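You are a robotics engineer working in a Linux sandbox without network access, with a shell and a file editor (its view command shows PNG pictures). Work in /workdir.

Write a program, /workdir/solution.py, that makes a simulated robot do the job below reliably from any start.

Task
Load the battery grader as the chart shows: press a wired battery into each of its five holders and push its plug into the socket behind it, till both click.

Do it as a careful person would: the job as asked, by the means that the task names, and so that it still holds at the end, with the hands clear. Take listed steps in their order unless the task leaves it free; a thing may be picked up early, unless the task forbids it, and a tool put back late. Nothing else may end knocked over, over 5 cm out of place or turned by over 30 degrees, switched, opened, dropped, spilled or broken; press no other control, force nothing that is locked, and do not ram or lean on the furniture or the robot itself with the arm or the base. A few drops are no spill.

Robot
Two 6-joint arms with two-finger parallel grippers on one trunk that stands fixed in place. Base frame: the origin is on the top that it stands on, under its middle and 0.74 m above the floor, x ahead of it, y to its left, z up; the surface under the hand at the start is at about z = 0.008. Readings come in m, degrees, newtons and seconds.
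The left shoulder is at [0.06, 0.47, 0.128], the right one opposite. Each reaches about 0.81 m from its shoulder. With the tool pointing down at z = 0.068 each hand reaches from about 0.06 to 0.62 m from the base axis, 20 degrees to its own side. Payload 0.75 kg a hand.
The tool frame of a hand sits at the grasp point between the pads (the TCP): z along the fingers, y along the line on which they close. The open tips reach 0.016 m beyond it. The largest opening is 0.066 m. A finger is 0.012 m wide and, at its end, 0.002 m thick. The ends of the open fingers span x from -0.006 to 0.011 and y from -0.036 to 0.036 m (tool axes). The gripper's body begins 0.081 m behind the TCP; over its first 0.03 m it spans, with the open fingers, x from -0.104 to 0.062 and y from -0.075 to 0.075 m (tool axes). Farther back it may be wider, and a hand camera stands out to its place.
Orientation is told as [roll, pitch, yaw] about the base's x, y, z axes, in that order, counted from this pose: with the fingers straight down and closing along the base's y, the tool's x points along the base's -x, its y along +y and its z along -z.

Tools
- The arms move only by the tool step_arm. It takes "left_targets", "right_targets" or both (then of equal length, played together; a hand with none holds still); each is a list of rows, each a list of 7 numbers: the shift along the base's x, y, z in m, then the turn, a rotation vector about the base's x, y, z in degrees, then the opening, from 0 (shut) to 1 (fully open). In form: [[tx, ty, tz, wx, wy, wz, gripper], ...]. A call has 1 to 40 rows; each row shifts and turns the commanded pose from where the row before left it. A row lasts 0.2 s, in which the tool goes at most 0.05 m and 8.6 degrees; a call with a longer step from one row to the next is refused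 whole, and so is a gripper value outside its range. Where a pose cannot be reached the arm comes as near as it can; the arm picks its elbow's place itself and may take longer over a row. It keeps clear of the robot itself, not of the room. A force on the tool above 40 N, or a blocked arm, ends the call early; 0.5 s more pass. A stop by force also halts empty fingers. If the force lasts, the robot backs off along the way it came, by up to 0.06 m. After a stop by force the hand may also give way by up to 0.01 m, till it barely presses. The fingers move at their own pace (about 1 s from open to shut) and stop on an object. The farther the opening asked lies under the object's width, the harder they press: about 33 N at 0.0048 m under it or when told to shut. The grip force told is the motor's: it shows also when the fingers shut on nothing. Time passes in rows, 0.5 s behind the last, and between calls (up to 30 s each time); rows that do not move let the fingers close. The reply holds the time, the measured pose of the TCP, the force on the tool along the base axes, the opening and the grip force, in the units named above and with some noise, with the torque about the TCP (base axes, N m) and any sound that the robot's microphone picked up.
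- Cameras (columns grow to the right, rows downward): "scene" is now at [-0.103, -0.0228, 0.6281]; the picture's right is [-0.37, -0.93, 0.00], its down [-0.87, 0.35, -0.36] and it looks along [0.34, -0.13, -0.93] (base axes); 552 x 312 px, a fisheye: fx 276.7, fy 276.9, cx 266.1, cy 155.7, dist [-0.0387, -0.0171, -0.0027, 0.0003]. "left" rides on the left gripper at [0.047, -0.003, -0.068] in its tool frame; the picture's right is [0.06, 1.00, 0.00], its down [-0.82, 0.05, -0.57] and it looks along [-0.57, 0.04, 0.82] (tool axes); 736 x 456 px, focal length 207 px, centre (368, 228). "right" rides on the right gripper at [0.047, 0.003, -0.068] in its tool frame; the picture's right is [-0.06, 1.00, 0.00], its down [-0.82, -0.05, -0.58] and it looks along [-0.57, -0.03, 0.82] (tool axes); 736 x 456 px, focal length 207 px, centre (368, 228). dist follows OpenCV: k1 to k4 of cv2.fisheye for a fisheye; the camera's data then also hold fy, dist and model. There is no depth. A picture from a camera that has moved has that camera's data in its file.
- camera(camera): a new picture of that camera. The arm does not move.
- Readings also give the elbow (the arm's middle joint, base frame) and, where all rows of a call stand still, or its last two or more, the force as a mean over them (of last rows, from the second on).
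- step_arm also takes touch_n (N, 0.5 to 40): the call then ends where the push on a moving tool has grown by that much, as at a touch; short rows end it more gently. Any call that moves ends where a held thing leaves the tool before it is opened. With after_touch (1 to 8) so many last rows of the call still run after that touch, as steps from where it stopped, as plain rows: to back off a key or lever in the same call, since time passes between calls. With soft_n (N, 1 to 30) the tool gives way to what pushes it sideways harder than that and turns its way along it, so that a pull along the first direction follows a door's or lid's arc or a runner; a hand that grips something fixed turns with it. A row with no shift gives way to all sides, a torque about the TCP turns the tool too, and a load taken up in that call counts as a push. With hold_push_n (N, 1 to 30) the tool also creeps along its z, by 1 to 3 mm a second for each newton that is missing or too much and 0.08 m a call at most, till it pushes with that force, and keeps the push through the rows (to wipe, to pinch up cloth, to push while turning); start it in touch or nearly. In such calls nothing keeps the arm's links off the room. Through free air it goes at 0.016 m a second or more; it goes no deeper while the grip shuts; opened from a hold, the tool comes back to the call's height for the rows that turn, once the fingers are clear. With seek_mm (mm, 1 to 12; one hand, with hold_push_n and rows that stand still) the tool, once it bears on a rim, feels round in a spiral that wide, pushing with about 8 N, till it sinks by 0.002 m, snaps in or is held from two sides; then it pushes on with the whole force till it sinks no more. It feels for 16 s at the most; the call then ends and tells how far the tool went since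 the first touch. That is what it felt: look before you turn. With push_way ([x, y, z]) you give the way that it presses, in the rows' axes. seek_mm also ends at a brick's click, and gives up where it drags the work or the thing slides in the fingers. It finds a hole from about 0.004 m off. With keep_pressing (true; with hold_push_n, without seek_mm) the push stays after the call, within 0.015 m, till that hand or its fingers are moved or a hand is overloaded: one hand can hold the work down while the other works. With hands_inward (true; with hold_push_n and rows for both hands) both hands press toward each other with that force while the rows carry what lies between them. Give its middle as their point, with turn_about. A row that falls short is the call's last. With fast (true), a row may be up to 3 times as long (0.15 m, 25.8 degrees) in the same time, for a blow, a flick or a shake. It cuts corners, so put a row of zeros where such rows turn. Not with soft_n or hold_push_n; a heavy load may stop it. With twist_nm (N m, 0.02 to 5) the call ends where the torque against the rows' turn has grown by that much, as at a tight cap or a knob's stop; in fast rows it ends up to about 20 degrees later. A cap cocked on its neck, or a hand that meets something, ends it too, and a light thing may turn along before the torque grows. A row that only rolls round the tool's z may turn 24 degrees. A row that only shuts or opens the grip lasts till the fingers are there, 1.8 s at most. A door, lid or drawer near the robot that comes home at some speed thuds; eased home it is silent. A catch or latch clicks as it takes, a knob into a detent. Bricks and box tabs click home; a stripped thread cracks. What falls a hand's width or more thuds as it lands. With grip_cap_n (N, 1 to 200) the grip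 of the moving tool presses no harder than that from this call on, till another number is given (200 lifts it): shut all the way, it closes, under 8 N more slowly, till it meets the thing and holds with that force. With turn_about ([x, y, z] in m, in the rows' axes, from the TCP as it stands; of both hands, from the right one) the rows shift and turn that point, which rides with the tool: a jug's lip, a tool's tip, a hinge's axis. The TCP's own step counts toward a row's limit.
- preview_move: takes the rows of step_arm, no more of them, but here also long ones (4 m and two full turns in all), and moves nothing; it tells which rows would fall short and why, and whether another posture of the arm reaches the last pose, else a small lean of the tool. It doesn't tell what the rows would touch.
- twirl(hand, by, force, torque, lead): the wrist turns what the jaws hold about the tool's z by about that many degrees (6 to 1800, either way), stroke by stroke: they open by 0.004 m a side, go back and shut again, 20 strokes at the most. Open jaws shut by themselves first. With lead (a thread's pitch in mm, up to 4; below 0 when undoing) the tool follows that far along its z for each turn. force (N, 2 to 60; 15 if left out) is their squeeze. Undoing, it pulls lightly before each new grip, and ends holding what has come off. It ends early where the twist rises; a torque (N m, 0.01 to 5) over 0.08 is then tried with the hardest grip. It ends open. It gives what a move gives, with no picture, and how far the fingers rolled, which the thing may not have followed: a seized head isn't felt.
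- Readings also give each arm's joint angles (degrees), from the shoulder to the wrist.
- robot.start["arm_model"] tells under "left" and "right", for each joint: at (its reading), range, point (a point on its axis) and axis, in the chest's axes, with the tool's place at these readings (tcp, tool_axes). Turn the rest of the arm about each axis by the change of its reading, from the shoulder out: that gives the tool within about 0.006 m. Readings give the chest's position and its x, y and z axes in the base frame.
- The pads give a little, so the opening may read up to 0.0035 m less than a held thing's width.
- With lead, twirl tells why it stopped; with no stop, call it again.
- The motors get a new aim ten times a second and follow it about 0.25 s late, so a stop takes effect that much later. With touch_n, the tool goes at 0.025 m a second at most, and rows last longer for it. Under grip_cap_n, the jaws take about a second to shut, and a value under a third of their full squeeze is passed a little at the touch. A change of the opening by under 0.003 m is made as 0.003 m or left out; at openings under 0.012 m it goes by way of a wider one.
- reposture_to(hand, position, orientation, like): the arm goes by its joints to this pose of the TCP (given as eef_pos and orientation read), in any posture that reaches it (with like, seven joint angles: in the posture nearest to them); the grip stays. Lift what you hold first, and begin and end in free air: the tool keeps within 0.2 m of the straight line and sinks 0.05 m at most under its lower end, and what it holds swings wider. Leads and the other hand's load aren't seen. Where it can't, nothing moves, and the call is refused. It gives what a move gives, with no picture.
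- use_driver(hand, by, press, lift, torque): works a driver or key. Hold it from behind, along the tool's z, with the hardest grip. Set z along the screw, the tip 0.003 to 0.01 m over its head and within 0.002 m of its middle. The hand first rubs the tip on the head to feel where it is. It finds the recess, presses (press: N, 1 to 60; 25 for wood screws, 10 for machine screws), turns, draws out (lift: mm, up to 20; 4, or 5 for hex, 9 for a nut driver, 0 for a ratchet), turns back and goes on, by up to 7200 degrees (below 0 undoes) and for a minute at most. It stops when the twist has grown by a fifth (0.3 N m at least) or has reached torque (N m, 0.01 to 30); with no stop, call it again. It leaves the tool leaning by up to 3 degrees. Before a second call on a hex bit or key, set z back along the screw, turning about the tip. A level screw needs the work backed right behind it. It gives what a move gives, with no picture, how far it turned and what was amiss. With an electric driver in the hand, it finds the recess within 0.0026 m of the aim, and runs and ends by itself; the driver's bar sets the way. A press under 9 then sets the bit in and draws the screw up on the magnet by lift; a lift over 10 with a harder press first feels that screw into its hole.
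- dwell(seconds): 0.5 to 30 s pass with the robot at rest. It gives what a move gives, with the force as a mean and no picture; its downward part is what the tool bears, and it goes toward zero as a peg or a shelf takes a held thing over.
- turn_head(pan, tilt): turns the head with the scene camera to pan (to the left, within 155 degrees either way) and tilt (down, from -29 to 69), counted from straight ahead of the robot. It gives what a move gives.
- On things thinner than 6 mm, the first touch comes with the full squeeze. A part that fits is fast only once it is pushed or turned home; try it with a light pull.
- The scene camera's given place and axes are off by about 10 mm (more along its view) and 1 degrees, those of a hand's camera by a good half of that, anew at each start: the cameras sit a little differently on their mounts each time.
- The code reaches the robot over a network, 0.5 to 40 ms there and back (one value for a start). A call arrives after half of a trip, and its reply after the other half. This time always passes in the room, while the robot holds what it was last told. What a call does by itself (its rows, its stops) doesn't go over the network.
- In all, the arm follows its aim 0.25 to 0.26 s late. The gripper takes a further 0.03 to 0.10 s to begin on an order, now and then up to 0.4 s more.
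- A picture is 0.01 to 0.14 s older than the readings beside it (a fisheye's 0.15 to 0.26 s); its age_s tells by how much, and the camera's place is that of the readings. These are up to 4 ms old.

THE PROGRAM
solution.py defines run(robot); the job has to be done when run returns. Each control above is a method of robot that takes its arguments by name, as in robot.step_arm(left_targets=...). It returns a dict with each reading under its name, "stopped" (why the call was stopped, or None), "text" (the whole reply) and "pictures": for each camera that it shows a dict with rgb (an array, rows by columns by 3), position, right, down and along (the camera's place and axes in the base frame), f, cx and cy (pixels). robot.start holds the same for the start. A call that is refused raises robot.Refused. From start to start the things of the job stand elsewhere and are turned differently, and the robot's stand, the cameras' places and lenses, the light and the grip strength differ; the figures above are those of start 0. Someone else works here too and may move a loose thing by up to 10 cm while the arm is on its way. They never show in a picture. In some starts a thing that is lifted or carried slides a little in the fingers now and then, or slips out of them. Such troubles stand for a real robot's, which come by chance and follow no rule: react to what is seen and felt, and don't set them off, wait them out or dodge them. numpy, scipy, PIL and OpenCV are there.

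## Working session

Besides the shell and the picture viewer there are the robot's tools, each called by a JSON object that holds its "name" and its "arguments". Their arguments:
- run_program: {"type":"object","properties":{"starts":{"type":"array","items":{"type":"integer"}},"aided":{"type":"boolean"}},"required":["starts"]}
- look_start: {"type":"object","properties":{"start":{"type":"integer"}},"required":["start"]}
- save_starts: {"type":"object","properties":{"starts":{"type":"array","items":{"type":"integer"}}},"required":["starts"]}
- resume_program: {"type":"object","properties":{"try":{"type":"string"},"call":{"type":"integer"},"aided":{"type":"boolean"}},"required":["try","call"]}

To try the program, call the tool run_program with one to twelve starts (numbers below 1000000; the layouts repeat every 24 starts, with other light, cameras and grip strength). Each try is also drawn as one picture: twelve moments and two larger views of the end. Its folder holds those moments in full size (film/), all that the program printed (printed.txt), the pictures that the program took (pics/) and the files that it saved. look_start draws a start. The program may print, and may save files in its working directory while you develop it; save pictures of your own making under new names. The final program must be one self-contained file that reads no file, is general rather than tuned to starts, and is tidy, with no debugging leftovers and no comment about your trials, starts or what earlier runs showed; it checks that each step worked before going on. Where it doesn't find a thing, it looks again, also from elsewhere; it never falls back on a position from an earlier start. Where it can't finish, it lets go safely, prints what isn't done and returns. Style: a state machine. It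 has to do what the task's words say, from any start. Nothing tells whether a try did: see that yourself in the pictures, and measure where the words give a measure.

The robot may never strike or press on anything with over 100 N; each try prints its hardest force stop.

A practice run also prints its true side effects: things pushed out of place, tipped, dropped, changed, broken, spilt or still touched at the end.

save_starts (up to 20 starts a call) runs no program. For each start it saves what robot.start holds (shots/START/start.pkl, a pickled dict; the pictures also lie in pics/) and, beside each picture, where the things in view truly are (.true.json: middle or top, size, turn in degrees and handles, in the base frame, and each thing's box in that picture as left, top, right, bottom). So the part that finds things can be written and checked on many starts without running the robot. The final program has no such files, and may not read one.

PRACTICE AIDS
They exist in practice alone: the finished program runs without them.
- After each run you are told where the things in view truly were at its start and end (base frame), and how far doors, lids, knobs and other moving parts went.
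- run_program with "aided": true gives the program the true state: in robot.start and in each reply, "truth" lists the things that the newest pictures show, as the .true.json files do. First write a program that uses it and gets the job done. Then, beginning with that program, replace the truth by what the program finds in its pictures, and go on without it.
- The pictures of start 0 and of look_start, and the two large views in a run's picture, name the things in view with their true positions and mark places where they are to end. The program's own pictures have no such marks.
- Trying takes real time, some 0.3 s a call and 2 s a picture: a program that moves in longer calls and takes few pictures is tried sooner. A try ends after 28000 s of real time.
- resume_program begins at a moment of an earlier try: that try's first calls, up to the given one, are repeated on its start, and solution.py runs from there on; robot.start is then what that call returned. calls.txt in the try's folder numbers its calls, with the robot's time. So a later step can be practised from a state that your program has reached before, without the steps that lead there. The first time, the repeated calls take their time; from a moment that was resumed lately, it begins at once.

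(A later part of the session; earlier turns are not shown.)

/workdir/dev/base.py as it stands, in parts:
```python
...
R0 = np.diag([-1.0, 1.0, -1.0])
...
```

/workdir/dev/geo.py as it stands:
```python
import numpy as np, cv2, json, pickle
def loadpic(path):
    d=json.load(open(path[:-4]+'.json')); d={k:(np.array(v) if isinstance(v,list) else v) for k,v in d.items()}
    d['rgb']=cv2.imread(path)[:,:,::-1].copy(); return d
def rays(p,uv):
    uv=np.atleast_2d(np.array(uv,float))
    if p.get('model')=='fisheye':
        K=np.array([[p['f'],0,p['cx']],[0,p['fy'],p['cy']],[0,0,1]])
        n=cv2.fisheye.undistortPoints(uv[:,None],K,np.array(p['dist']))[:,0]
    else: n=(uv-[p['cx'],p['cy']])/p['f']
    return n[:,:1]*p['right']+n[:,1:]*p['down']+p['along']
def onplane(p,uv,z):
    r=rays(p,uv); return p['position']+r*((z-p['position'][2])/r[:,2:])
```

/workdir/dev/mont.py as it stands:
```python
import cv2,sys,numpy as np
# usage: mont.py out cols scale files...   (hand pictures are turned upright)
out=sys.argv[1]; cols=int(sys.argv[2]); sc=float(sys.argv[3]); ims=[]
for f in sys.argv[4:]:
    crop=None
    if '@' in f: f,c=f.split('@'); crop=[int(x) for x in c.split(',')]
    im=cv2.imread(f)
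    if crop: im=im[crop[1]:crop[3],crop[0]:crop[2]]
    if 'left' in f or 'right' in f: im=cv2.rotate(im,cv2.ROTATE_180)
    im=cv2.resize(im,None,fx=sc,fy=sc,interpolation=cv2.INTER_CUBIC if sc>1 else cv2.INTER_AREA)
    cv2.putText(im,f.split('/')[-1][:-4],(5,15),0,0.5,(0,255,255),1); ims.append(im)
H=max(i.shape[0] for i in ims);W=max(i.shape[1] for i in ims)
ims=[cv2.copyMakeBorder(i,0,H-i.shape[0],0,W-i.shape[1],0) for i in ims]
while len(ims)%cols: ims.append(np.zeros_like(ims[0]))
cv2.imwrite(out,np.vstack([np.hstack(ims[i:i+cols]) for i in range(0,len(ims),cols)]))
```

View /tmp/a.png

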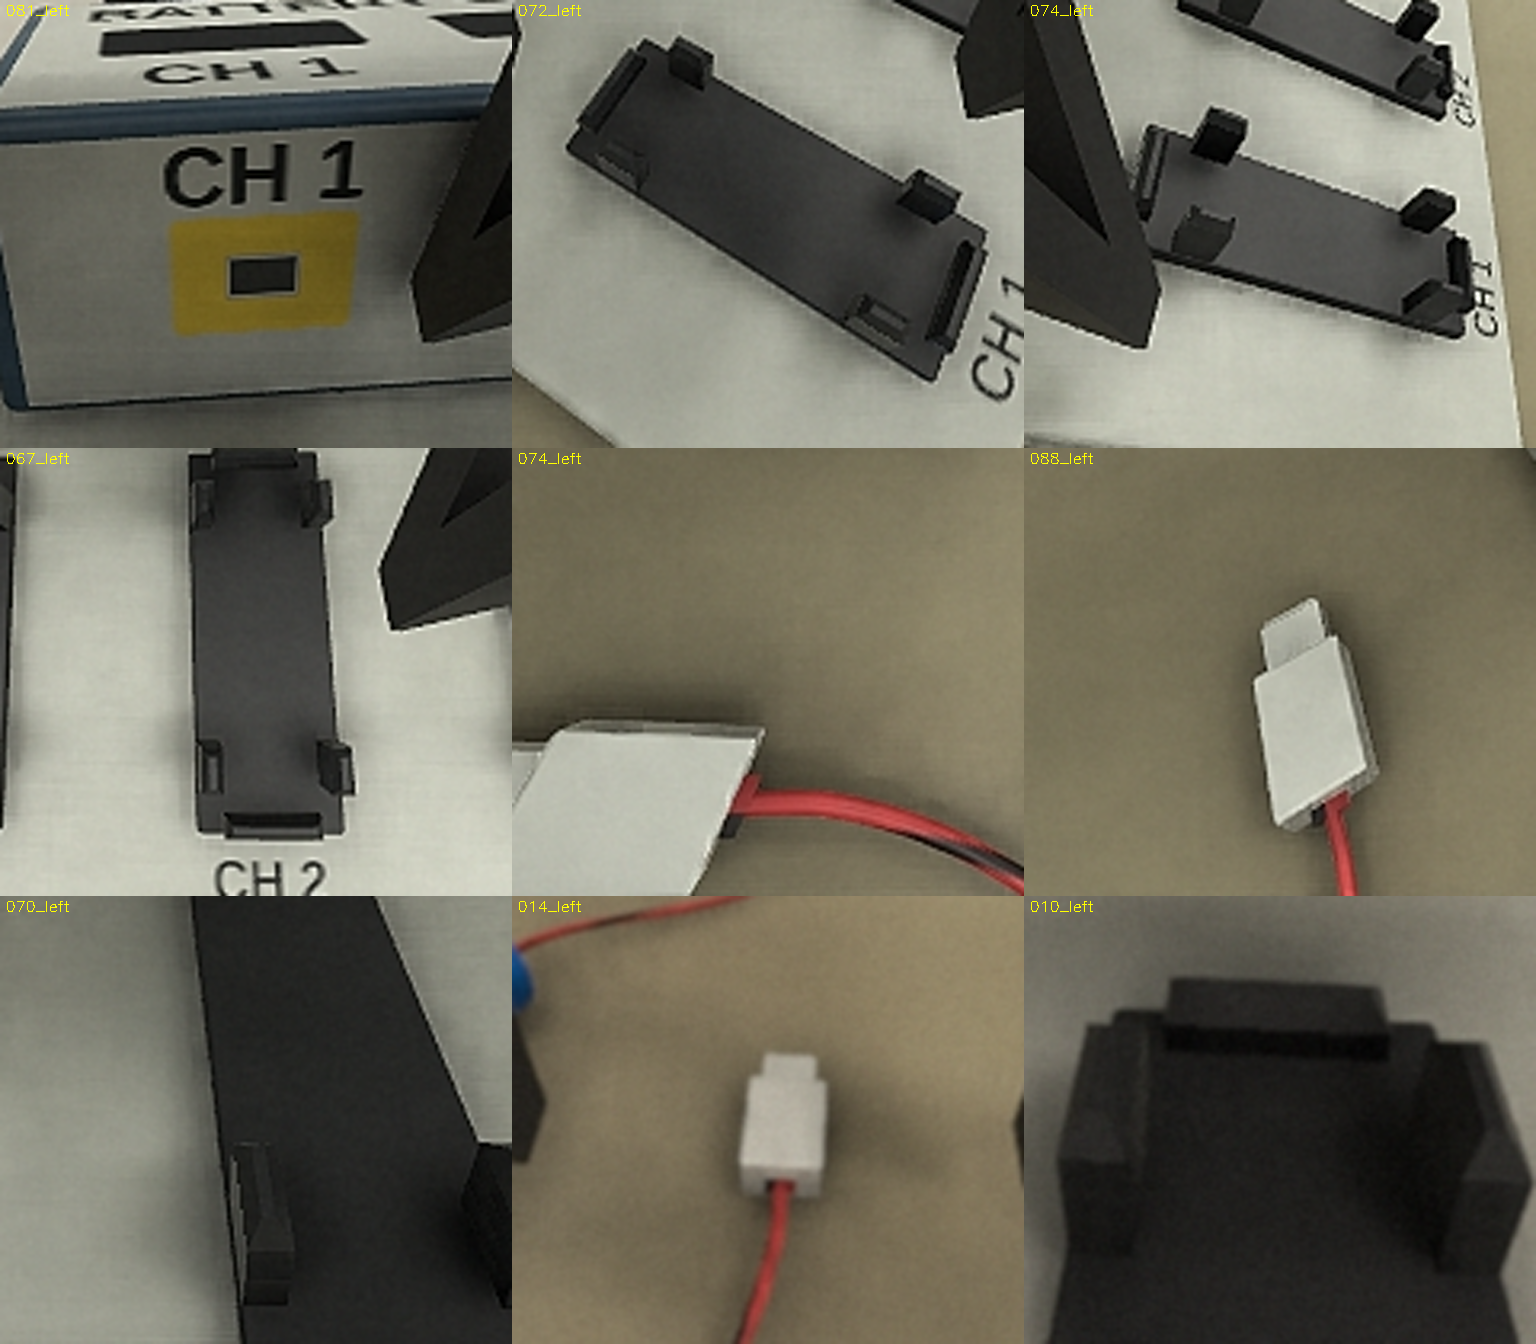

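```bash
cd /workdir; cat > dev/fit0.py <<'E'
import sys; sys.path.insert(0,'dev')
from geo import *
from scipy import ndimage as ni
from scipy.optimize import least_squares
from scipy.spatial.transform import Rotation as Rot
st,log=pickle.load(open('runs/005_start7/log.pkl','rb'))
D=dict(p=0.065,hl=0.038,hw=0.012,hz=0.0105,px=0.12,sz=0.03,yw=0.012,yh=0.010,ow=0.0043,oh=0.0028,fx=-0.056,pw=0.175,tz=0.055)
def model(D,cam):
    S=[] # a,b,outward,chan(0 gray:+ outward brighter, 1 yellow: outward less)
    for k in range(5):
        y=(2-k)*D['p']
        for sg in(1,-1):
            z=0.008 if sg*(cam[1]-(y+sg*D['hw']))>0 else D['hz']
            S.append(([-0.018,y+sg*D['hw'],z],[0.018,y+sg*D['hw'],z],[0,sg,0],0,8))
            z=0.008 if sg*(cam[0]-sg*D['hl'])>0 else D['hz']
            if z==0.008: S.append(([sg*D['hl'],y-0.010,z],[sg*D['hl'],y+0.010,z],[sg,0,0],0,6))
            else:
                for s2 in (1,-1): S.append(([sg*D['hl'],y+s2*0.0095,z],[sg*D['hl'],y+s2*0.0105,z],[sg,0,0],0,1))
            S.append(([D['px'],y+sg*D['yw'],D['sz']-0.007],[D['px'],y+sg*D['yw'],D['sz']+0.007],[0,sg,0],1,5))
            S.append(([D['px'],y-0.009,D['sz']+sg*D['yh']],[D['px'],y+0.009,D['sz']+sg*D['yh']],[0,0,sg],1,5))
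            S.append(([D['px'],y+sg*D['ow'],D['sz']-0.001],[D['px'],y+sg*D['ow'],D['sz']+0.001],[0,sg,0],0,2))
            S.append(([D['px'],y-0.002,D['sz']+sg*D['oh']],[D['px'],y+0.002,D['sz']+sg*D['oh']],[0,0,sg],0,2))
    P=[];T=[];O=[];C=[]
    for a,b,o,c,n in S:
        a=np.array(a);b=np.array(b)
        for t in (np.arange(n)+.5)/n: P.append(a+t*(b-a));T.append((b-a)/np.linalg.norm(b-a));O.append(o);C.append(c)
    return np.array(P),np.array(T),np.array(O,float),np.array(C)
def proj(R,t,P):
    c=(P-t)@R; return c[:,:2]/c[:,2:]*207.4+[368,228],c[:,2]
def blobs(rgb):
    a=rgb.astype(float); y=(a[...,0]+a[...,1])/2-a[...,2]; m=(y/(a.sum(2)/3+10)>0.6)&(a[...,1]>0.7*a[...,0])&(a[...,0]>a[...,1])
    lab,n=ni.label(ni.binary_fill_holes(m)); return [ni.center_of_mass(lab==i)[::-1] for i in range(1,n+1) if (lab==i).sum()>15]
def measure(rgb,R,t,D,rng):
    a=rgb.astype('f4'); ch=[cv2.GaussianBlur(np.log(a.mean(2)+15),(0,0),0.7),-cv2.GaussianBlur(((a[...,0]+a[...,1])/2-a[...,2])/(a.mean(2)+10),(0,0),0.7)]
    P,T,O,C=model(D,t); u,z=proj(R,t,P); tt=proj(R,t,P+T*1e-4)[0]-u; oo=proj(R,t,P+O*1e-4)[0]-u
    n=np.stack([tt[:,1],-tt[:,0]],1); n/=np.linalg.norm(n,axis=1)[:,None]; n*=np.sign((n*oo).sum(1))[:,None]
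    s=np.arange(-rng-1,rng+1.01,0.5); X=(u[:,None]+n[:,None]*s[None,:,None]).astype('f4')
    v=np.where(C[:,None]==0,cv2.remap(ch[0],X[...,0],X[...,1],1),cv2.remap(ch[1],X[...,0],X[...,1],1))
    g=v[:,2:]-v[:,:-2]; s=s[1:-1]; i=g[:,1:-1].argmax(1)+1; k=np.arange(len(i))
    a_,b_,c_=g[k,i-1],g[k,i],g[k,i+1]; off=s[i]+0.25*(a_-c_)/np.minimum(a_-2*b_+c_,-1e-6)
    ok=(b_>np.where(C==0,0.12,0.08))&(b_>=a_)&(b_>=c_)&(z>0.02)&(u[:,0]>5)&(u[:,0]<731)&(u[:,1]>5)&(u[:,1]<451)
    ui=np.clip(u.round().astype(int),0,[735,455]); ok&=~fm[ui[:,1],ui[:,0]]
    return ok,u+n*off[:,None],n
views=[]
for side in('left','right'):
  ims=[p['rgb'].mean(2) for r,p,sd in log if sd==side and r[side+'_width']>0.065]
  FM=ni.binary_dilation(ni.binary_opening(np.max(ims,0)<70,iterations=2),iterations=3)
  for i,(r,p,sd) in enumerate(log):
    if sd!=side or r[side+'_width']<0.065: continue
    R=np.stack([p['right'],p['down'],p['along']],1); R=Rot.from_matrix(R).as_matrix()
    views.append(dict(i=i,rgb=p['rgb'],R0=R,t0=p['position'].copy(),R=R,t=p['position']-[0.17,-0.075,0],fm=FM,side=side))
def solve(v,D,rng):
    global fm; fm=v['fm']
    ok,q,n=measure(v['rgb'],v['R'],v['t'],D,rng); P=model(D,v['t'])[0][ok]
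    def f(x): return np.r_[((proj(Rot.from_rotvec(x[:3]).as_matrix()@v['R'],v['t']+x[3:],P)[0]-q[ok])*n[ok]).sum(1),x[:3]*10,x[3:]*50]
    s=least_squares(f,np.zeros(6),loss='cauchy',f_scale=rng/4,x_scale=[1,1,1,.1,.1,.1])
    v['R']=Rot.from_rotvec(s.x[:3]).as_matrix()@v['R']; v['t']=v['t']+s.x[3:]; v['in']=(np.abs(s.fun[:-6])<1).sum()
rs=np.random.default_rng(0)
for v in views:
    best=None
    for k in range(25):
        w=dict(v); w['t']=v['t']+rs.normal(0,0.008,3); w['R']=Rot.from_rotvec(rs.normal(0,0.03,3)).as_matrix()@v['R']
        for rng in(20,12,6,3): solve(w,D,rng)
        if best is None or w['in']>best['in']: best=w
    v.update(best); print(v['i'],v['in'],(v['t0']-v['t']).round(4),Rot.from_matrix(v['R']@v['R0'].T).as_rotvec(degrees=True).round(1))
keys=['hl','hw','hz','px','sz','yw','yh','ow','oh']
good=[v for v in views if v['in']>45]
for it,rng in enumerate([6,4,3,2,2]):
    M=[]
    for v in good:
        fm=v['fm']; M.append(measure(v['rgb'],v['R'],v['t'],D,rng))
    def f(x):
        E=dict(D); E.update({k:D[k]+x[j] for j,k in enumerate(keys)}); out=[]
        for j,(v,(ok,q,n)) in enumerate(zip(good,M)):
            y=x[len(keys)+6*j:][:6]; P=model(E,v['t'])[0][ok]
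            out.append(((proj(Rot.from_rotvec(y[:3]*10).as_matrix()@v['R'],v['t']+y[3:],P)[0]-q[ok])*n[ok]).sum(1)); out.append(y*30)
        return np.concatenate(out)
    s=least_squares(f,np.zeros(len(keys)+6*len(good)),loss='cauchy',f_scale=rng/6,max_nfev=8)
    for j,k in enumerate(keys): D[k]+=s.x[j]
    for j,v in enumerate(good):
        y=s.x[len(keys)+6*j:][:6]; v['R']=Rot.from_rotvec(y[:3]*10).as_matrix()@v['R']; v['t']=v['t']+y[3:]
    print({k:round(float(D[k]),5) for k in keys},np.median(np.abs(s.fun)))
for v in views:
    for rng in (6,3,2): solve(v,D,rng)
    print(v['i'],v['side'],v['in'],v['t0'].round(4),(v['t0']-v['t']).round(4),Rot.from_matrix(v['R']@v['R0'].T).as_rotvec(degrees=True).round(1))
pickle.dump((D,views),open('/tmp/fit0.pkl','wb'))
E
time python3 dev/fit0.py
```

```text
0 119 [ 0.1603 -0.0936 -0.0067] [ 2.1  4.6 -3.5]
1 115 [ 0.1691 -0.0954  0.0006] [ 1.7  2.3 -3.5]
2 116 [ 0.1688 -0.0954  0.0003] [ 1.7  2.3 -3.5]
3 113 [ 0.1684 -0.0949  0.0002] [ 1.8  2.5 -3.5]
4 117 [ 0.1688 -0.0954  0.0005] [ 1.8  2.3 -3.5]
5 115 [ 1.682e-01 -9.500e-02  1.000e-04] [ 1.8  2.4 -3.5]
6 116 [ 0.1685 -0.0955  0.0009] [ 1.7  2.3 -3.5]
7 150 [ 0.1629 -0.0951 -0.008 ] [ 2.3  4.5 -3.5]
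8 109 [ 0.1699 -0.0951 -0.0047] [ 2.   2.6 -3.6]
9 86 [ 0.1677 -0.0997 -0.0053] [-0.7  3.3 -5.3]
10 77 [ 0.1713 -0.0938 -0.0057] [ 3.9  2.1 -0.9]
11 136 [ 0.16   -0.0885 -0.001 ] [ 1.3  3.3 -3.9]
12 81 [ 0.1599 -0.0803  0.0039] [-1.3  5.1 -3.5]
13 105 [ 0.165  -0.0928 -0.0061] [ 1.8  4.6 -3.9]
14 50 [ 0.1668 -0.0974  0.0008] [ 2.2  2.8 -3.1]
15 41 [ 0.1586 -0.0997 -0.0026] [ 1.2  7.4 -4.6]
16 30 [ 0.1593 -0.0901 -0.005 ] [5.2 8.7 0.2]
17 28 [ 0.162  -0.0903  0.0012] [ 3.3  6.6 -2. ]
18 68 [ 0.1628 -0.0898 -0.0009] [ 2.5  3.9 -2.8]
19 69 [ 0.1609 -0.0352 -0.0036] [ 3.6  4.2 -2.7]
23 140 [ 0.1708 -0.0818  0.0074] [-0.7  2.1 -3.6]
24 112 [ 0.1756 -0.084   0.0062] [-0.7  1.8 -3.9]
25 140 [ 0.1766 -0.0842  0.009 ] [-0.5  1.8 -3. ]
26 60 [ 0.1779 -0.0867  0.0078] [ 0.6  1.1 -4. ]
27 55 [ 0.1743 -0.0828  0.0088] [ 1.6  2.1 -2.4]
28 143 [ 0.1697 -0.0837  0.0068] [ 0.6  1.6 -3.4]
{'hl': 0.03739, 'hw': 0.01356, 'hz': 0.01126, 'px': 0.12279, 'sz': 0.03047, 'yw': 0.01337, 'yh': 0.01009, 'ow': 0.0047, 'oh': 0.00291} 0.2206548908424193
{'hl': 0.0372, 'hw': 0.01359, 'hz': 0.01124, 'px': 0.12276, 'sz': 0.03296, 'yw': 0.01334, 'yh': 0.00996, 'ow': 0.00472, 'oh': 0.00288} 0.1381703761238756
{'hl': 0.03721, 'hw': 0.0136, 'hz': 0.01124, 'px': 0.12271, 'sz': 0.03325, 'yw': 0.01334, 'yh': 0.00994, 'ow': 0.00473, 'oh': 0.00288} 0.12250810855848666
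{'hl': 0.03719, 'hw': 0.0136, 'hz': 0.01127, 'px': 0.12274, 'sz': 0.03326, 'yw': 0.01335, 'yh': 0.00994, 'ow': 0.00474, 'oh': 0.00287} 0.11274899135465985
{'hl': 0.03719, 'hw': 0.0136, 'hz': 0.01127, 'px': 0.12273, 'sz': 0.03326, 'yw': 0.01334, 'yh': 0.00994, 'ow': 0.00474, 'oh': 0.00288} 0.11445753002658517
0 left 173 [0.1119 0.0572 0.216 ] [ 0.1687 -0.0944 -0.0056] [ 2.4  2.1 -3.5]
1 left 171 [0.1157 0.0584 0.2155] [ 0.1698 -0.0942 -0.0049] [ 2.3  2.  -3.4]
2 left 170 [0.1141 0.0576 0.2155] [ 0.1695 -0.0942 -0.0053] [ 2.4  2.1 -3.4]
3 left 171 [0.1121 0.0639 0.2165] [ 0.1694 -0.0941 -0.005 ] [ 2.4  2.1 -3.4]
4 left 171 [0.1119 0.0625 0.2187] [ 0.1701 -0.0944 -0.0047] [ 2.4  1.9 -3.4]
5 left 172 [0.1115 0.0618 0.2252] [ 0.1695 -0.0941 -0.0051] [ 2.4  2.  -3.5]
6 left 173 [0.1122 0.0595 0.2248] [ 0.1696 -0.0943 -0.0046] [ 2.4  1.9 -3.4]
7 left 224 [ 0.1134 -0.0072  0.169 ] [ 0.1694 -0.0962 -0.0059] [ 2.5  1.9 -3.4]
8 left 192 [ 0.1395 -0.0101  0.1332] [ 0.1705 -0.095  -0.0075] [ 2.2  1.9 -3.3]
9 left 152 [ 0.1651 -0.0087  0.1413] [ 0.1687 -0.0946 -0.0072] [ 0.5  2.1 -4. ]
10 left 118 [ 0.1139 -0.0094  0.0898] [ 0.1701 -0.0953 -0.0048] [ 4.1  0.8 -1. ]
11 left 195 [0.1615 0.0749 0.13  ] [ 0.1648 -0.0896 -0.0064] [ 2.   2.2 -3.1]
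12 left 123 [0.2127 0.121  0.1108] [ 0.1633 -0.0836 -0.0043] [-0.5  3.1 -3.6]
13 left 147 [0.1406 0.0631 0.1449] [ 0.1705 -0.0939 -0.0058] [ 2.1  2.3 -3.6]
14 left 72 [0.2108 0.0577 0.0918] [ 0.1712 -0.0952 -0.0033] [ 3.6  0.9 -1.2]
15 left 8 [0.2123 0.0514 0.084 ] [ 0.1664 -0.0941 -0.0034] [ 5.   5.2 -1.6]
16 left 7 [0.2131 0.0473 0.0848] [ 0.1655 -0.0922 -0.0052] [3.9 7.8 0.2]
17 left 7 [0.2244 0.049  0.1101] [ 0.1688 -0.0907 -0.0016] [ 4.1  4.6 -2.1]
18 left 111 [0.1969 0.1097 0.1163] [ 0.1695 -0.0922 -0.0047] [ 3.   1.4 -1.9]
19 left 107 [ 0.1283 -0.0009  0.1654] [ 0.1709 -0.0319 -0.0034] [ 4.1  1.2 -1.9]
23 right 204 [ 0.114  -0.1425  0.2211] [ 0.1779 -0.0814  0.0088] [-0.8 -0.2 -3.5]
24 right 189 [ 0.1398 -0.1381  0.1371] [ 0.178  -0.0826  0.0069] [-0.8 -0.  -3.5]
25 right 178 [ 0.165  -0.2414  0.1329] [ 0.1798 -0.0829  0.0079] [-0.7  0.1 -3.3]
26 right 80 [ 0.2163 -0.2035  0.0987] [ 0.1756 -0.0832  0.006 ] [ 1.2  0.3 -3.1]
27 right 73 [ 0.2164 -0.194   0.0956] [ 0.176  -0.0841  0.0071] [ 1.2 -0.2 -3.1]
28 right 198 [ 0.092  -0.1575  0.183 ] [ 0.1748 -0.0826  0.0094] [ 0.6 -0.6 -3.3]
real	2m59.096s
user	3m4.384s
sys	0m0.224s
```

```bash
cd /workdir/runs/005_start7/pics; python3 /workdir/dev/mont.py /tmp/a.png 2 1.1 092_left.png 095_left.png 097_left.png 108_right.png
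```

```text
(no output)
```

View /tmp/a.png

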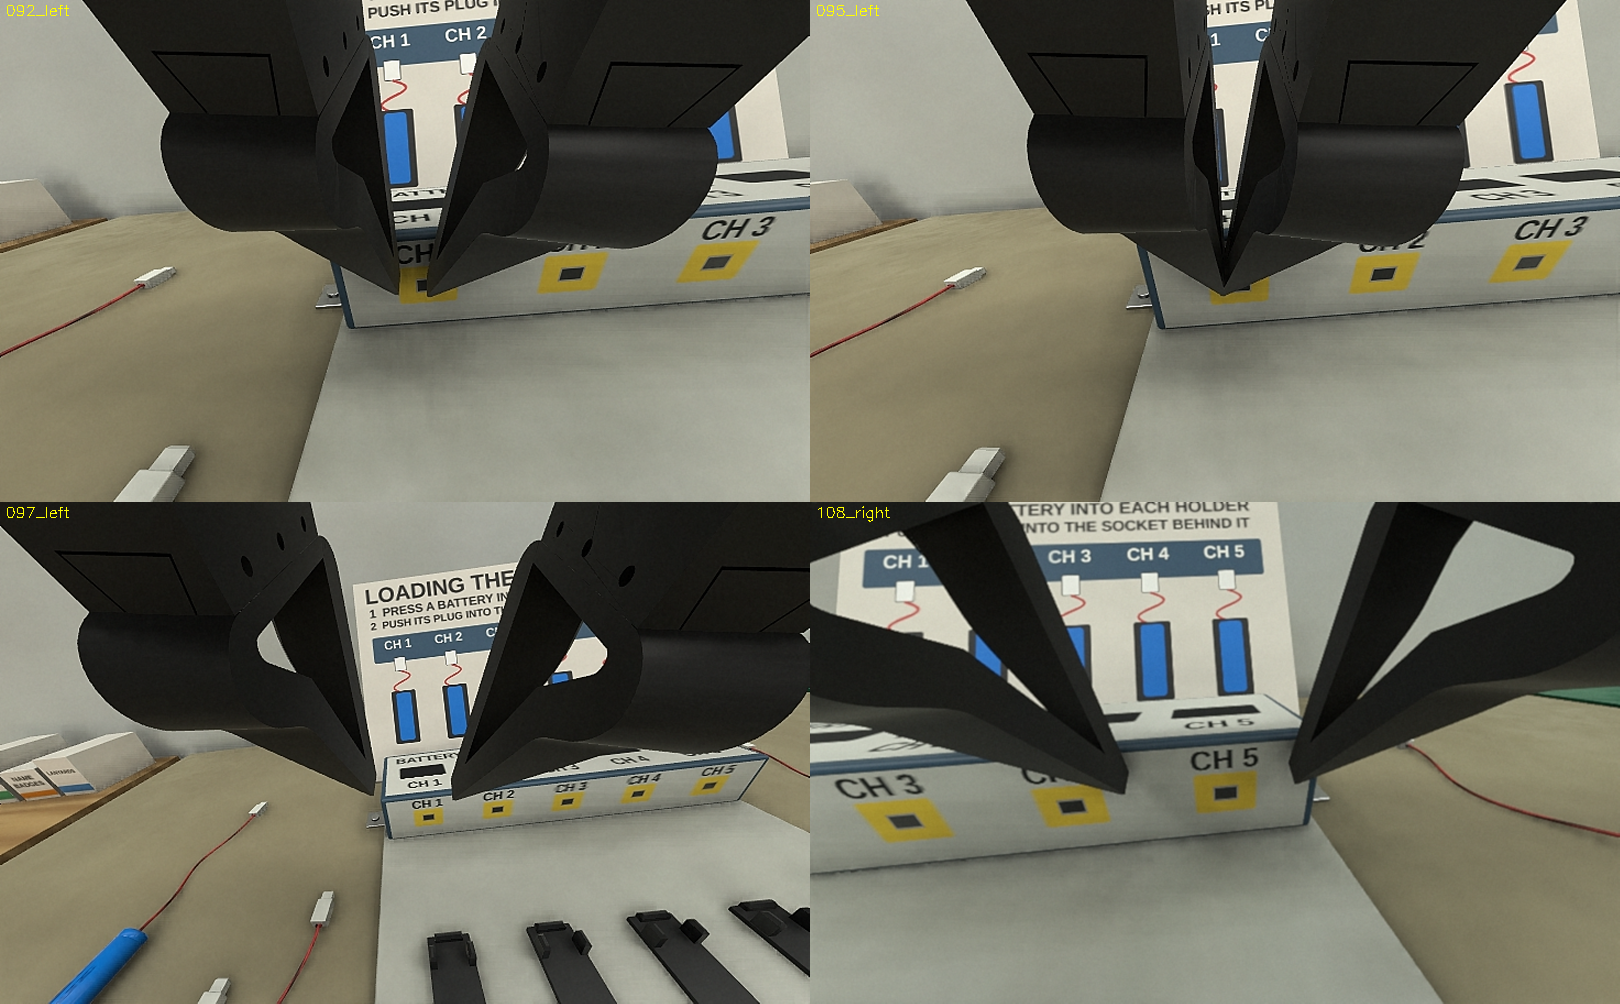

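```bash
cd /workdir; cat > dev/fit1.py <<'E'
import sys; sys.path.insert(0,'dev')
from geo import *
from scipy import ndimage as ni
from scipy.spatial.transform import Rotation as Rot
exec(open('dev/fit0.py').read().split("def blobs")[0].split("st,log=")[1].split("\n",1)[1])
D,views=pickle.load(open('/tmp/fit0.pkl','rb'))
sc=66/65
for k in D:
    if k in('hz','sz'): D[k]=0.008+(D[k]-0.008)*sc
    else: D[k]*=sc
D.update(f=207.4,cx=368.,cy=228.,k1=0.)
for v in views:
    v['t']=(v['t']-[0,0,0.008])*sc+[0,0,0.008]
    a=v['rgb'].astype('f4'); v['ch']=[cv2.GaussianBlur(a.mean(2),(0,0),0.7)/100,-cv2.GaussianBlur(((a[...,0]+a[...,1])/2-a[...,2]),(0,0),0.7)/100]
def proj(R,t,P,D):
    c=(P-t)@R; n=c[:,:2]/c[:,2:]; return n*(1+D['k1']*(n**2).sum(1)[:,None])*D['f']+[D['cx'],D['cy']],c[:,2]
def measure(v,D,rng):
    R,t,ch=v['R'],v['t'],v['ch']
    P,T,O,C=model(D,t); u,z=proj(R,t,P,D); tt=proj(R,t,P+T*1e-4,D)[0]-u; oo=proj(R,t,P+O*1e-4,D)[0]-u
    n=np.stack([tt[:,1],-tt[:,0]],1); n/=np.linalg.norm(n,axis=1)[:,None]; n*=np.sign((n*oo).sum(1))[:,None]
    s=np.arange(-rng-1,rng+1.01,0.5); X=(u[:,None]+n[:,None]*s[None,:,None]).astype('f4')
    w=np.where(C[:,None]==0,cv2.remap(ch[0],X[...,0],X[...,1],1),cv2.remap(ch[1],X[...,0],X[...,1],1))
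    g=w[:,2:]-w[:,:-2]; s=s[1:-1]; i=g[:,1:-1].argmax(1)+1; k=np.arange(len(i))
    a_,b_,c_=g[k,i-1],g[k,i],g[k,i+1]; off=s[i]+0.25*(a_-c_)/np.minimum(a_-2*b_+c_,-1e-6)
    ok=(b_>0.1)&(b_>=a_)&(b_>=c_)&(z>0.02)&(u[:,0]>5)&(u[:,0]<731)&(u[:,1]>5)&(u[:,1]<451)
    ui=np.clip(u.round().astype(int),0,[735,455]); ok&=~v['fm'][ui[:,1],ui[:,0]]
    return ok,u+n*off[:,None],n
for side in ('left','right'):
  for keys in (['hl','hw','hz','px','sz','yw','yh','ow','oh'],['hl','hw','hz','px','sz','yw','yh','ow','oh','f','cx','cy','k1']):
    good=[dict(v) for v in views if v['in']>60 and v['side']==side and v['i']!=19]; E=dict(D); nk=len(keys)
    for it in range(10):
        H=np.zeros((nk+6*len(good),)*2); b=np.zeros(len(H)); allr=[]
        for j,v in enumerate(good):
            ok,q,n=measure(v,E,2.5); P=model(E,v['t'])[0][ok]
            res=lambda R,t,P,E:((proj(R,t,P,E)[0]-q[ok])*n[ok]).sum(1)
            r=res(v['R'],v['t'],P,E); J=np.zeros((len(r),len(H))); allr.append(r)
            for a,k in enumerate(keys):
                F=dict(E); F[k]+=1e-6; J[:,a]=(res(v['R'],v['t'],model(F,v['t'])[0][ok],F)-r)/1e-6
            for a in range(6):
                y=np.zeros(6); y[a]=1e-6; J[:,nk+6*j+a]=(res(Rot.from_rotvec(y[:3]).as_matrix()@v['R'],v['t']+y[3:],P,E)-r)/1e-6
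            w=1/(1+(r/0.3)**2); H+=J.T@(J*w[:,None]); b+=J.T@(w*r)
        x=-np.linalg.solve(H,b)
        for a,k in enumerate(keys): E[k]+=x[a]
        for j,v in enumerate(good):
            y=x[nk+6*j:][:6]; v['R']=Rot.from_rotvec(y[:3]).as_matrix()@v['R']; v['t']=v['t']+y[3:]
    sd=np.sqrt(np.diag(np.linalg.inv(H)))*0.2
    print(side,{k:(round(float(E[k]),5),round(float(sd[a]),5)) for a,k in enumerate(keys)},np.median(np.abs(np.concatenate(allr))))
    if side=='left' and nk==9: pickle.dump((E,good),open('/tmp/fit1.pkl','wb'))
E
time python3 dev/fit1.py
```

```text
left {'hl': (0.03785, 2e-05), 'hw': (0.01387, 1e-05), 'hz': (0.01124, 3e-05), 'px': (0.12466, 4e-05), 'sz': (0.03359, 9e-05), 'yw': (0.01375, 1e-05), 'yh': (0.01031, 1e-05), 'ow': (0.00495, 2e-05), 'oh': (0.00309, 2e-05)} 0.09282012283802044
left {'hl': (0.03789, 2e-05), 'hw': (0.01387, 1e-05), 'hz': (0.01123, 3e-05), 'px': (0.12469, 5e-05), 'sz': (0.03356, 9e-05), 'yw': (0.01376, 1e-05), 'yh': (0.01027, 2e-05), 'ow': (0.00496, 2e-05), 'oh': (0.00308, 2e-05), 'f': (206.72353, 0.33173), 'cx': (367.29, 0.11803), 'cy': (227.42066, 0.20013), 'k1': (-0.00017, 0.00021)} 0.08624441549183623
right {'hl': (0.03771, 3e-05), 'hw': (0.01379, 2e-05), 'hz': (0.01096, 5e-05), 'px': (0.12478, 7e-05), 'sz': (0.03343, 0.00019), 'yw': (0.01365, 1e-05), 'yh': (0.01008, 2e-05), 'ow': (0.00478, 2e-05), 'oh': (0.00289, 2e-05)} 0.10579284653067021
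right {'hl': (0.03778, 4e-05), 'hw': (0.0138, 2e-05), 'hz': (0.01091, 5e-05), 'px': (0.12495, 9e-05), 'sz': (0.03331, 0.00018), 'yw': (0.01364, 1e-05), 'yh': (0.01008, 2e-05), 'ow': (0.00478, 2e-05), 'oh': (0.00289, 2e-05), 'f': (207.50943, 0.48393), 'cx': (367.14625, 0.12117), 'cy': (227.52604, 0.37715), 'k1': (-0.0007, 0.00028)} 0.09675354510545227
real	0m8.197s
user	0m13.772s
sys	0m0.212s
```

```bash
cd /workdir; python3 -c "
import cv2,numpy as np
fs=[('runs/005_start7/pics/067_left.png'),('runs/005_start7/pics/097_left.png'),('runs/004_start0/pics/014_left.png'),('runs/005_start7/pics/105_right.png')]
o=[]
for f in fs:
    im=cv2.imread(f)[170:270,250:490].astype('f4'); im=(255*(im/255)**0.6).astype('u1')
    im=cv2.resize(im,None,fx=3.4,fy=3.4,interpolation=cv2.INTER_CUBIC)
    for x in range(260,490,20): cv2.putText(im,str(x),(int((x-250+.5)*3.4)-12,12),0,.4,(0,0,255)); cv2.line(im,(int((x-250+.5)*3.4),14),(int((x-250+.5)*3.4),22),(0,0,255))
    for y in range(180,270,20): cv2.putText(im,str(y),(10,int((y-170+.5)*3.4)+4),0,.4,(0,0,255)); cv2.line(im,(0,int((y-170+.5)*3.4)),(8,int((y-170+.5)*3.4)),(0,0,255))
    o.append(im)
cv2.imwrite('/tmp/a.png',np.vstack([np.hstack(o[:2]),np.hstack(o[2:])]))
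import pickle
from scipy.spatial.transform import Rotation as Rot
for s in (0,7,13):
  d=pickle.load(open(f'shots/{s}/start.pkl','rb'))
  for side in('left','right'):
    R=Rot.from_euler('xyz',d[side+'_orientation'],degrees=True).as_matrix()@np.diag([-1.,1,-1]); p=d['pictures'][side]
    print(s,side,(R.T@(p['position']-d[side+'_eef_pos'])).round(4),(R.T@np.stack([p['right'],p['down'],p['along']],1)).T.round(4).tolist(),p['f'],p['rgb'].shape)
print({(pickle.load(open(f'shots/{s}/start.pkl','rb'))['pictures'][c]['f']) for s in range(24) for c in('left','right','scene')})
"
```

```text
0 left [ 0.0478 -0.0029 -0.0677] [[0.0608, 0.9982, 0.0006], [-0.8166, 0.05, -0.5749], [-0.5738, 0.0345, 0.8182]] 207.4 (456, 736, 3)
0 right [ 0.0468  0.0019 -0.0693] [[-0.0601, 0.9982, 0.0013], [-0.8165, -0.0484, -0.5753], [-0.5743, -0.0355, 0.8179]] 207.4 (456, 736, 3)
7 left [ 0.0479 -0.0028 -0.0679] [[0.0618, 0.9981, -0.0012], [-0.8163, 0.0498, -0.5756], [-0.5744, 0.0367, 0.8177]] 207.4 (456, 736, 3)
7 right [ 0.0472  0.002  -0.0692] [[-0.0577, 0.9983, -0.0015], [-0.8159, -0.048, -0.5763], [-0.5753, -0.032, 0.8172]] 207.4 (456, 736, 3)
13 left [ 0.0475 -0.0029 -0.0678] [[0.06, 0.9982, -0.0002], [-0.8177, 0.0489, -0.5736], [-0.5726, 0.0346, 0.8191]] 207.4 (456, 736, 3)
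13 right [ 0.0469  0.0019 -0.0693] [[-0.0588, 0.9983, -0.0006], [-0.8172, -0.0484, -0.5744], [-0.5735, -0.0332, 0.8186]] 207.4 (456, 736, 3)
{276.7, 207.4}
```

View /tmp/a.png

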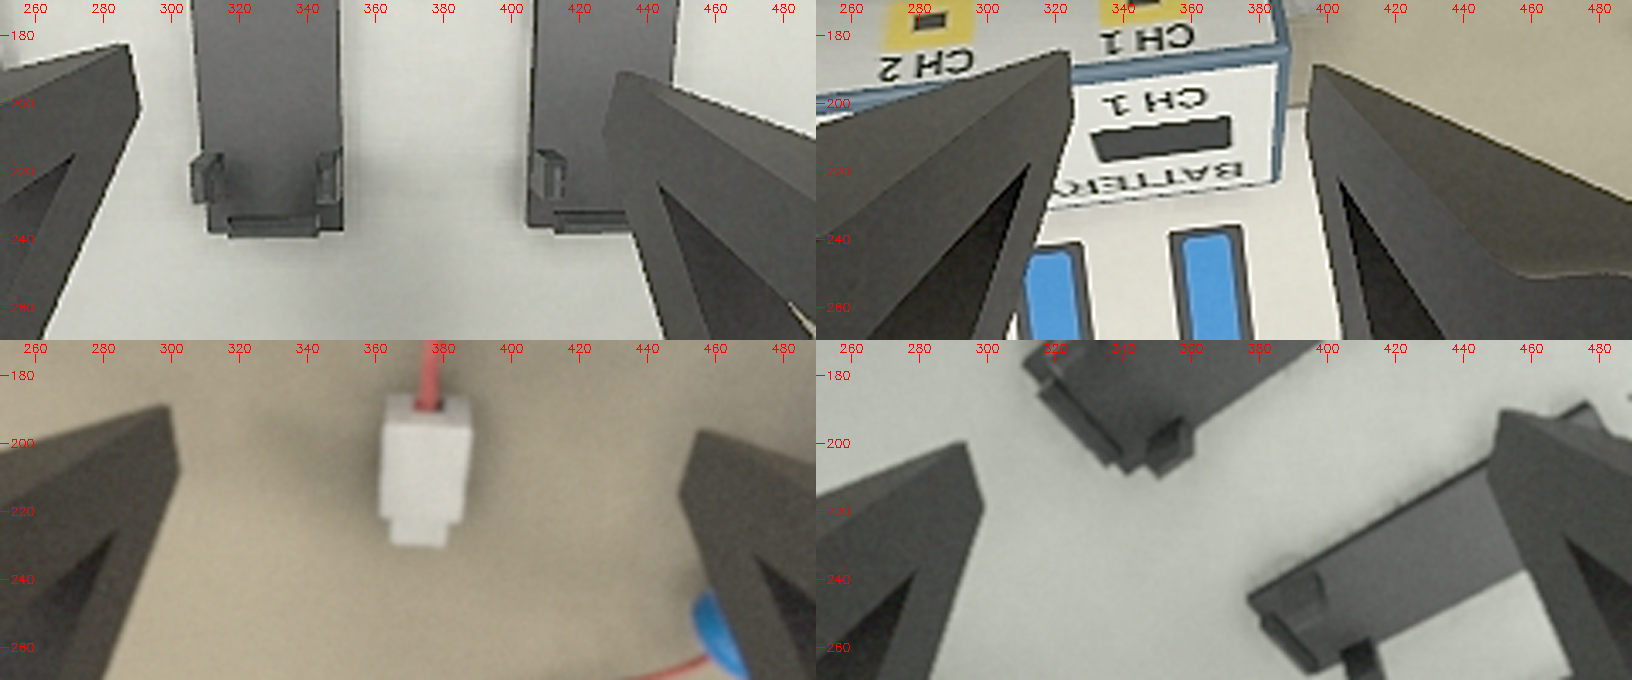

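```bash
cd /workdir; cat > dev/fit2.py <<'E'
import sys; sys.path.insert(0,'dev')
from geo import *
from scipy.spatial.transform import Rotation as Rot
from scipy.optimize import least_squares
st,log=pickle.load(open('runs/005_start7/log.pkl','rb'))
def mount(r,p,side):
    R=Rot.from_euler('xyz',r[side+'_orientation'],degrees=True).as_matrix()@np.diag([-1.,1,-1])
    return Rot.from_matrix(R.T@np.stack([p['right'],p['down'],p['along']],1)).as_matrix(),R.T@(p['position']-r[side+'_eef_pos'])
V=[]
for i in (8,9,13,20,21,22):
    r,p,side=log[i]; V.append((p['rgb'],r['left_width']))
Rm,tm=mount(*log[8])
def proj(P,Rm,tm):
    c=(P-tm)@Rm; return c[:,:2]/c[:,2:]*207.4+[367.5,227.5]
# B far corner, C near corner, A up the inner far edge, Dn outer near corner, D up the outer near edge
x0=np.array([-0.0021,0.0217,0.0077,0.0217,0.0004, -0.002,0.0004, 0.002,0.012,0.012, 0.0])
def model(x,w):
    bx,bz,cx,cz,gap,ax,ay,dy0,dx,dy,y0=x; P=[];T=[];O=[];K=[]
    for sg in(1,-1):
        B=np.array([bx,gap,bz]);C=np.array([cx,gap,cz]);A=np.array([ax,ay,-0.01]);Dn=np.array([cx,dy0,cz]);D=np.array([dx,dy,0.0])
        for k,(a,b,o,n) in enumerate([(B,A,[0,-1,0],12),(B,C,[0,-1,0],6),(Dn,D,[1,1,0],10)]):
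            for t in np.linspace(0.15,0.85,n):
                P.append((a+t*(b-a)+[0,w/2,0])*[1,sg,1]+[0,y0,0]);T.append((b-a)*[1,sg,1]);O.append(np.array(o)*[1,sg,1]);K.append(k)
    return np.array(P),np.array(T),np.array(O,float),np.array(K)
def measure(rgb,x,w,Rm,tm,rng):
    ch=cv2.GaussianBlur(rgb.astype('f4').mean(2),(0,0),0.7)
    P,T,O,K=model(x,w); u=proj(P,Rm,tm); tt=proj(P+T*1e-3,Rm,tm)-u; oo=proj(P+O*1e-4,Rm,tm)-u
    n=np.stack([tt[:,1],-tt[:,0]],1); n/=np.linalg.norm(n,axis=1)[:,None]; n*=np.sign((n*oo).sum(1))[:,None]
    s=np.arange(-rng-1,rng+1.01,0.5); X=(u[:,None]+n[:,None]*s[None,:,None]).astype('f4')
    v=cv2.remap(ch,X[...,0],X[...,1],1); g=v[:,2:]-v[:,:-2]; s=s[1:-1]; i=g[:,1:-1].argmax(1)+1; k=np.arange(len(i))
    a_,b_,c_=g[k,i-1],g[k,i],g[k,i+1]; off=s[i]+0.25*(a_-c_)/np.minimum(a_-2*b_+c_,-1e-6)
    ok=(b_>12)&(b_>=a_)&(b_>=c_)&(v[k,np.maximum(i-3,0)]<70)&((w>0.005)|(K==2))
    return ok,u+n*off[:,None],n
x=x0.copy()
for rng in (14,10,6,4,3,2,2):
    M=[measure(rgb,x,w,Rm,tm,rng) for rgb,w in V]
    f=lambda y:np.concatenate([((proj(model(y,w)[0][ok],Rm,tm)-q[ok])*n[ok]).sum(1) for (rgb,w),(ok,q,n) in zip(V,M)]+[(y-x0)*30])
    s=least_squares(f,x,loss='cauchy',f_scale=rng/6,x_scale=1e-3); x=s.x; print(x.round(5),np.median(abs(s.fun)),len(s.fun))
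out=[]
for s in range(24):
    d=pickle.load(open(f'shots/{s}/start.pkl','rb'))
    for side in('left','right'):
        p=d['pictures'][side]; R1,t1=mount(d,p,side); best=None
        for tr in range(12):
            y=np.r_[0,0,0,np.random.default_rng(tr).normal(0,0.004,3)+[0,0,0.005]]
            for rng in(16,8,4,2):
                ok,q,n=measure(p['rgb'],x,d[side+'_width'],Rot.from_rotvec(y[:3]).as_matrix()@R1,t1+y[3:],rng); P=model(x,d[side+'_width'])[0][ok]
                r=least_squares(lambda y:np.r_[((proj(P,Rot.from_rotvec(y[:3]).as_matrix()@R1,t1+y[3:])-q[ok])*n[ok]).sum(1),y[:3]*20],y,loss='cauchy',f_scale=rng/6,x_scale=[1,1,1,.1,.1,.1],max_nfev=8); y=r.x
            sc=(abs(r.fun[:-3])<0.4).sum()
            if best is None or sc>best[0]: best=(sc,y)
            if sc>50: break
        out.append(np.r_[best[0],np.degrees(best[1][:3]),best[1][3:]*1000])
out=np.array(out); np.set_printoptions(suppress=True,precision=2,linewidth=150); print(out[:14]); g=out[:,0]>40; print(g.sum(),out[g].mean(0),out[g].std(0), out[g].min(0),out[g].max(0))
print(out[::2][g[::2]].mean(0),out[1::2][g[1::2]].mean(0))
E
time python3 dev/fit2.py
```

```text
[-0.00123  0.02072  0.00976  0.02013 -0.00033 -0.00991  0.00238 -0.0016
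  0.01241  0.01152 -0.00386] 0.20997650416948366 277
[-0.00115  0.02063  0.00897  0.02019 -0.00027 -0.01298  0.00321  0.0009
  0.01322  0.00929 -0.00383] 0.22087128711143933 272
[-0.00116  0.02067  0.00905  0.02049 -0.00023 -0.013    0.00309  0.00038
  0.01287  0.01045 -0.00383] 0.17510203855294448 273
[-0.00113  0.02077  0.00903  0.02024 -0.00024 -0.01279  0.003    0.00074
  0.01299  0.01009 -0.00382] 0.16192615982006947 267
[-0.00119  0.02078  0.00874  0.02035 -0.00023 -0.01275  0.003    0.00139
  0.01311  0.00977 -0.00383] 0.13866423365917768 265
[-0.00117  0.02063  0.00875  0.02048 -0.00024 -0.01277  0.00301  0.00119
  0.01317  0.00967 -0.00383] 0.14108476245938997 261
[-0.00117  0.02068  0.00873  0.02041 -0.00024 -0.01276  0.003    0.00136
  0.0131   0.00986 -0.00383] 0.1500924319111623 261
[[50.   -0.59  0.12  0.34 -1.5  -8.45  8.65]
 [48.    0.88  0.22  0.52 -1.28 -2.42  7.43]
 [53.   -0.51 -0.14 -0.02  4.56 -5.99 -1.39]
 [52.   -0.06  0.42 -0.04  1.8  -6.22  7.26]
 [51.   -1.04  0.85 -0.73 -6.76 -8.63  8.71]
 [50.    0.11  0.4   0.84 -7.99 -0.04 11.65]
 [55.   -0.03  0.31 -0.44  4.58 -8.6   5.7 ]
 [54.    0.18  0.03  1.17 -2.3  -4.49  6.28]
 [52.   -0.49 -0.08  0.06  9.22 -5.22 -4.23]
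 [54.    1.    0.76  0.79  6.29 -0.32 -0.32]
 [54.   -0.49 -0.3  -1.03 -6.23 -5.47 11.4 ]
 [52.    0.25  0.    0.42  3.22 -4.45  7.63]
 [53.   -0.43 -0.47  0.32 -2.19  1.89 -6.66]
 [53.   -0.05 -0.12  0.59 -1.84 -6.74 13.04]]
48 [51.65  0.01  0.1   0.08  0.22 -3.31  4.24] [2.82 0.44 0.36 0.52 5.   3.59 5.6 ] [ 44.    -1.04  -0.69  -1.03 -13.89  -8.63  -9.26] [56.    1.01  0.95  1.17  9.22  5.63 15.12]
[51.92 -0.29  0.03 -0.32 -0.7  -4.93  3.98] [51.38  0.31  0.17  0.49  1.15 -1.69  4.5 ]
real	0m8.597s
user	0m8.680s
sys	0m0.092s
```

```bash
cd /workdir; cat > dev/fit3.py <<'E'
import sys; sys.path.insert(0,'dev')
from geo import *
from scipy.spatial.transform import Rotation as Rot
from scipy.optimize import least_squares
np.set_printoptions(suppress=True,precision=2,linewidth=170)
st,log=pickle.load(open('runs/005_start7/log.pkl','rb'))
D,views=pickle.load(open('/tmp/fit1.pkl','rb'))
am=st['arm_model']['left']; J=[0,1,3,4,5,6]
def T(R,t): M=np.eye(4);M[:3,:3]=R;M[:3,3]=t;return M
def fk(q):
    M=np.eye(4)
    for j,a in zip(J,q):
        ax=np.array(am['axis'][j]);p=np.array(am['point'][j]);R=Rot.from_rotvec(ax/np.linalg.norm(ax)*np.radians(a-am['at'][j])).as_matrix();M=M@T(R,p-R@p)
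    M=M@T(Rot.from_matrix(np.array(am['tool_axes']).T).as_matrix(),am['tcp']); M[2,3]+=0.128; return M
def rd(r): return T(Rot.from_euler('xyz',r['left_orientation'],degrees=True).as_matrix()@np.diag([-1.,1,-1]),r['left_eef_pos'])
for r,p,s in log[:20:2]:
    q=np.array(r['left_joint angles'])[J]; print(q,(fk(q)-rd(r))[:3,3]*1000,Rot.from_matrix(fk(q)[:3,:3]@rd(r)[:3,:3].T).as_rotvec(degrees=True))
r,p,_=log[8]; M0=np.linalg.inv(rd(r))@T(Rot.from_matrix(np.stack([p['right'],p['down'],p['along']],1)).as_matrix(),p['position']); M0[:3,3]+=[-0.0002,0.0038,-0.0044]
def f(x,show=False):
    out=[]
    for v in views:
        r,p,_=log[v['i']]; q=np.array(r['left_joint angles'])[J]
        cam=T(Rot.from_matrix(np.stack([p['right'],p['down'],p['along']],1)).as_matrix(),p['position'])
        M=M0@T(Rot.from_rotvec(x[9:12],degrees=True).as_matrix(),x[12:15]/1000)
        P=T(Rot.from_rotvec([0,0,x[8]],degrees=True).as_matrix(),[x[6]/1000,x[7]/1000,0])@fk(q+x[:6])@np.linalg.inv(fk(q))@rd(r)@M
        e=np.r_[(P[:3,3]-v['t'])*1000,Rot.from_matrix(P[:3,:3]@v['R'].T).as_rotvec(degrees=True)]
        if show: print(v['i'],q,e)
        out.append(e*[1,1,1,3,3,3])
    return np.r_[np.concatenate(out),x[:6]/2,x[8]/2,x[9:12]/0.5,x[12:15]/0.5]
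s=least_squares(f,np.r_[np.zeros(6),-170,90,0,np.zeros(6)]); print(s.x); f(s.x,1)
E
python3 dev/fit3.py
```

```text
[76.4 13.6 87.4 -0.4 79.4 76.1] [0.37 0.54 0.08] [ 0.08 -0.03 -0.02]
[76.2 13.6 87.5 -0.5 79.2 76.1] [0.19 0.13 0.17] [ 0.   -0.05 -0.04]
[76.3 12.3 88.7 -0.5 79.  76.3] [0.04 0.49 0.12] [ 0.01 -0.02  0.06]
[76.4 12.3 87.5 -0.5 79.2 76.3] [-0.07 -0.07  0.23] [-0.06 -0.06 -0.03]
[75.2 31.  76.1 -0.5 72.2 75.4] [-0.09 -0.5   0.32] [-0.06  0.01  0.01]
[ 86.5  31.2  83.5 -32.7  67.4  99.4] [ 0.19 -0.    0.16] [-0.03  0.    0.03]
[ 61.7  26.5  91.8  23.5  76.2 -36.1] [-0.25  0.01  0.27] [ 0.02 -0.    0.06]
[ 72.5  22.4  98.1 -34.4  54.3  90.2] [ 0.14  0.11 -0.05] [-0.02  0.02  0.02]
[ 72.7  26.   93.5 -33.1  57.3  86.1] [ 0.13 -0.13 -0.07] [0.   0.03 0.04]
[ 68.8  14.1 105.5 -15.3  48.3  44.6] [-0.2   0.23 -0.53] [ 0.03  0.03 -0.02]
[   0.01   -0.15   -0.13    1.49    3.12   -3.68 -165.84   84.48   -0.01   -0.13   -0.09   -0.05    0.26    0.25   -0.24]
0 [76.4 13.6 87.4 -0.4 79.4 76.1] [-0.97 -0.12 -0.64 -0.09  0.    0.09]
1 [75.9 13.6 87.6 -0.5 79.2 75.8] [ 0.19  0.06  0.12  0.02  0.12 -0.06]
2 [76.2 13.6 87.5 -0.5 79.2 76.1] [-0.54 -0.06 -0.23 -0.03 -0.03 -0.  ]
3 [76.2 12.3 89.2 -0.5 78.8 76.2] [-0.77  0.   -0.26 -0.02 -0.04 -0.02]
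4 [76.3 12.3 88.7 -0.5 79.  76.3] [ 0.12 -0.21 -0.01 -0.01  0.07 -0.03]
5 [76.4 12.3 87.4 -0.5 80.3 76.3] [ 0.31  0.25 -0.11 -0.01  0.1  -0.07]
6 [76.4 12.3 87.5 -0.5 79.2 76.3] [-0.16  0.05 -0.2  -0.07  0.06 -0.04]
7 [78.1 27.6 74.9 -0.5 77.5 78. ] [ 0.02 -0.32 -0.38 -0.09  0.12 -0.06]
8 [75.2 31.  76.1 -0.5 72.2 75.4] [ 0.71  0.46 -0.87  0.03  0.12  0.03]
9 [67.9 36.3 70.1 17.8 81.7 64.5] [-0.1  -0.43  0.81  0.06  0.3  -0.06]
10 [ 86.5  31.2  83.5 -32.7  67.4  99.4] [ 0.45  0.64  0.09 -0.16  0.12 -0.06]
11 [73.4 24.1 88.6  0.8 67.3 13.3] [-0.1   0.16  0.46  0.1  -0.07 -0.08]
12 [ 61.7  26.5  91.8  23.5  76.2 -36.1] [-0.8   0.21  0.87 -0.07 -0.26 -0.03]
13 [72.4 17.9 95.3 -0.3 67.1 72.5] [ 0.79 -0.4   0.27  0.05 -0.09  0.36]
14 [ 72.5  22.4  98.1 -34.4  54.3  90.2] [-0.15 -0.25 -0.98 -0.04 -0.75  0.03]
18 [ 68.8  14.1 105.5 -15.3  48.3  44.6] [ 1.02 -0.03  0.63 -0.01 -0.07 -0.08]
```

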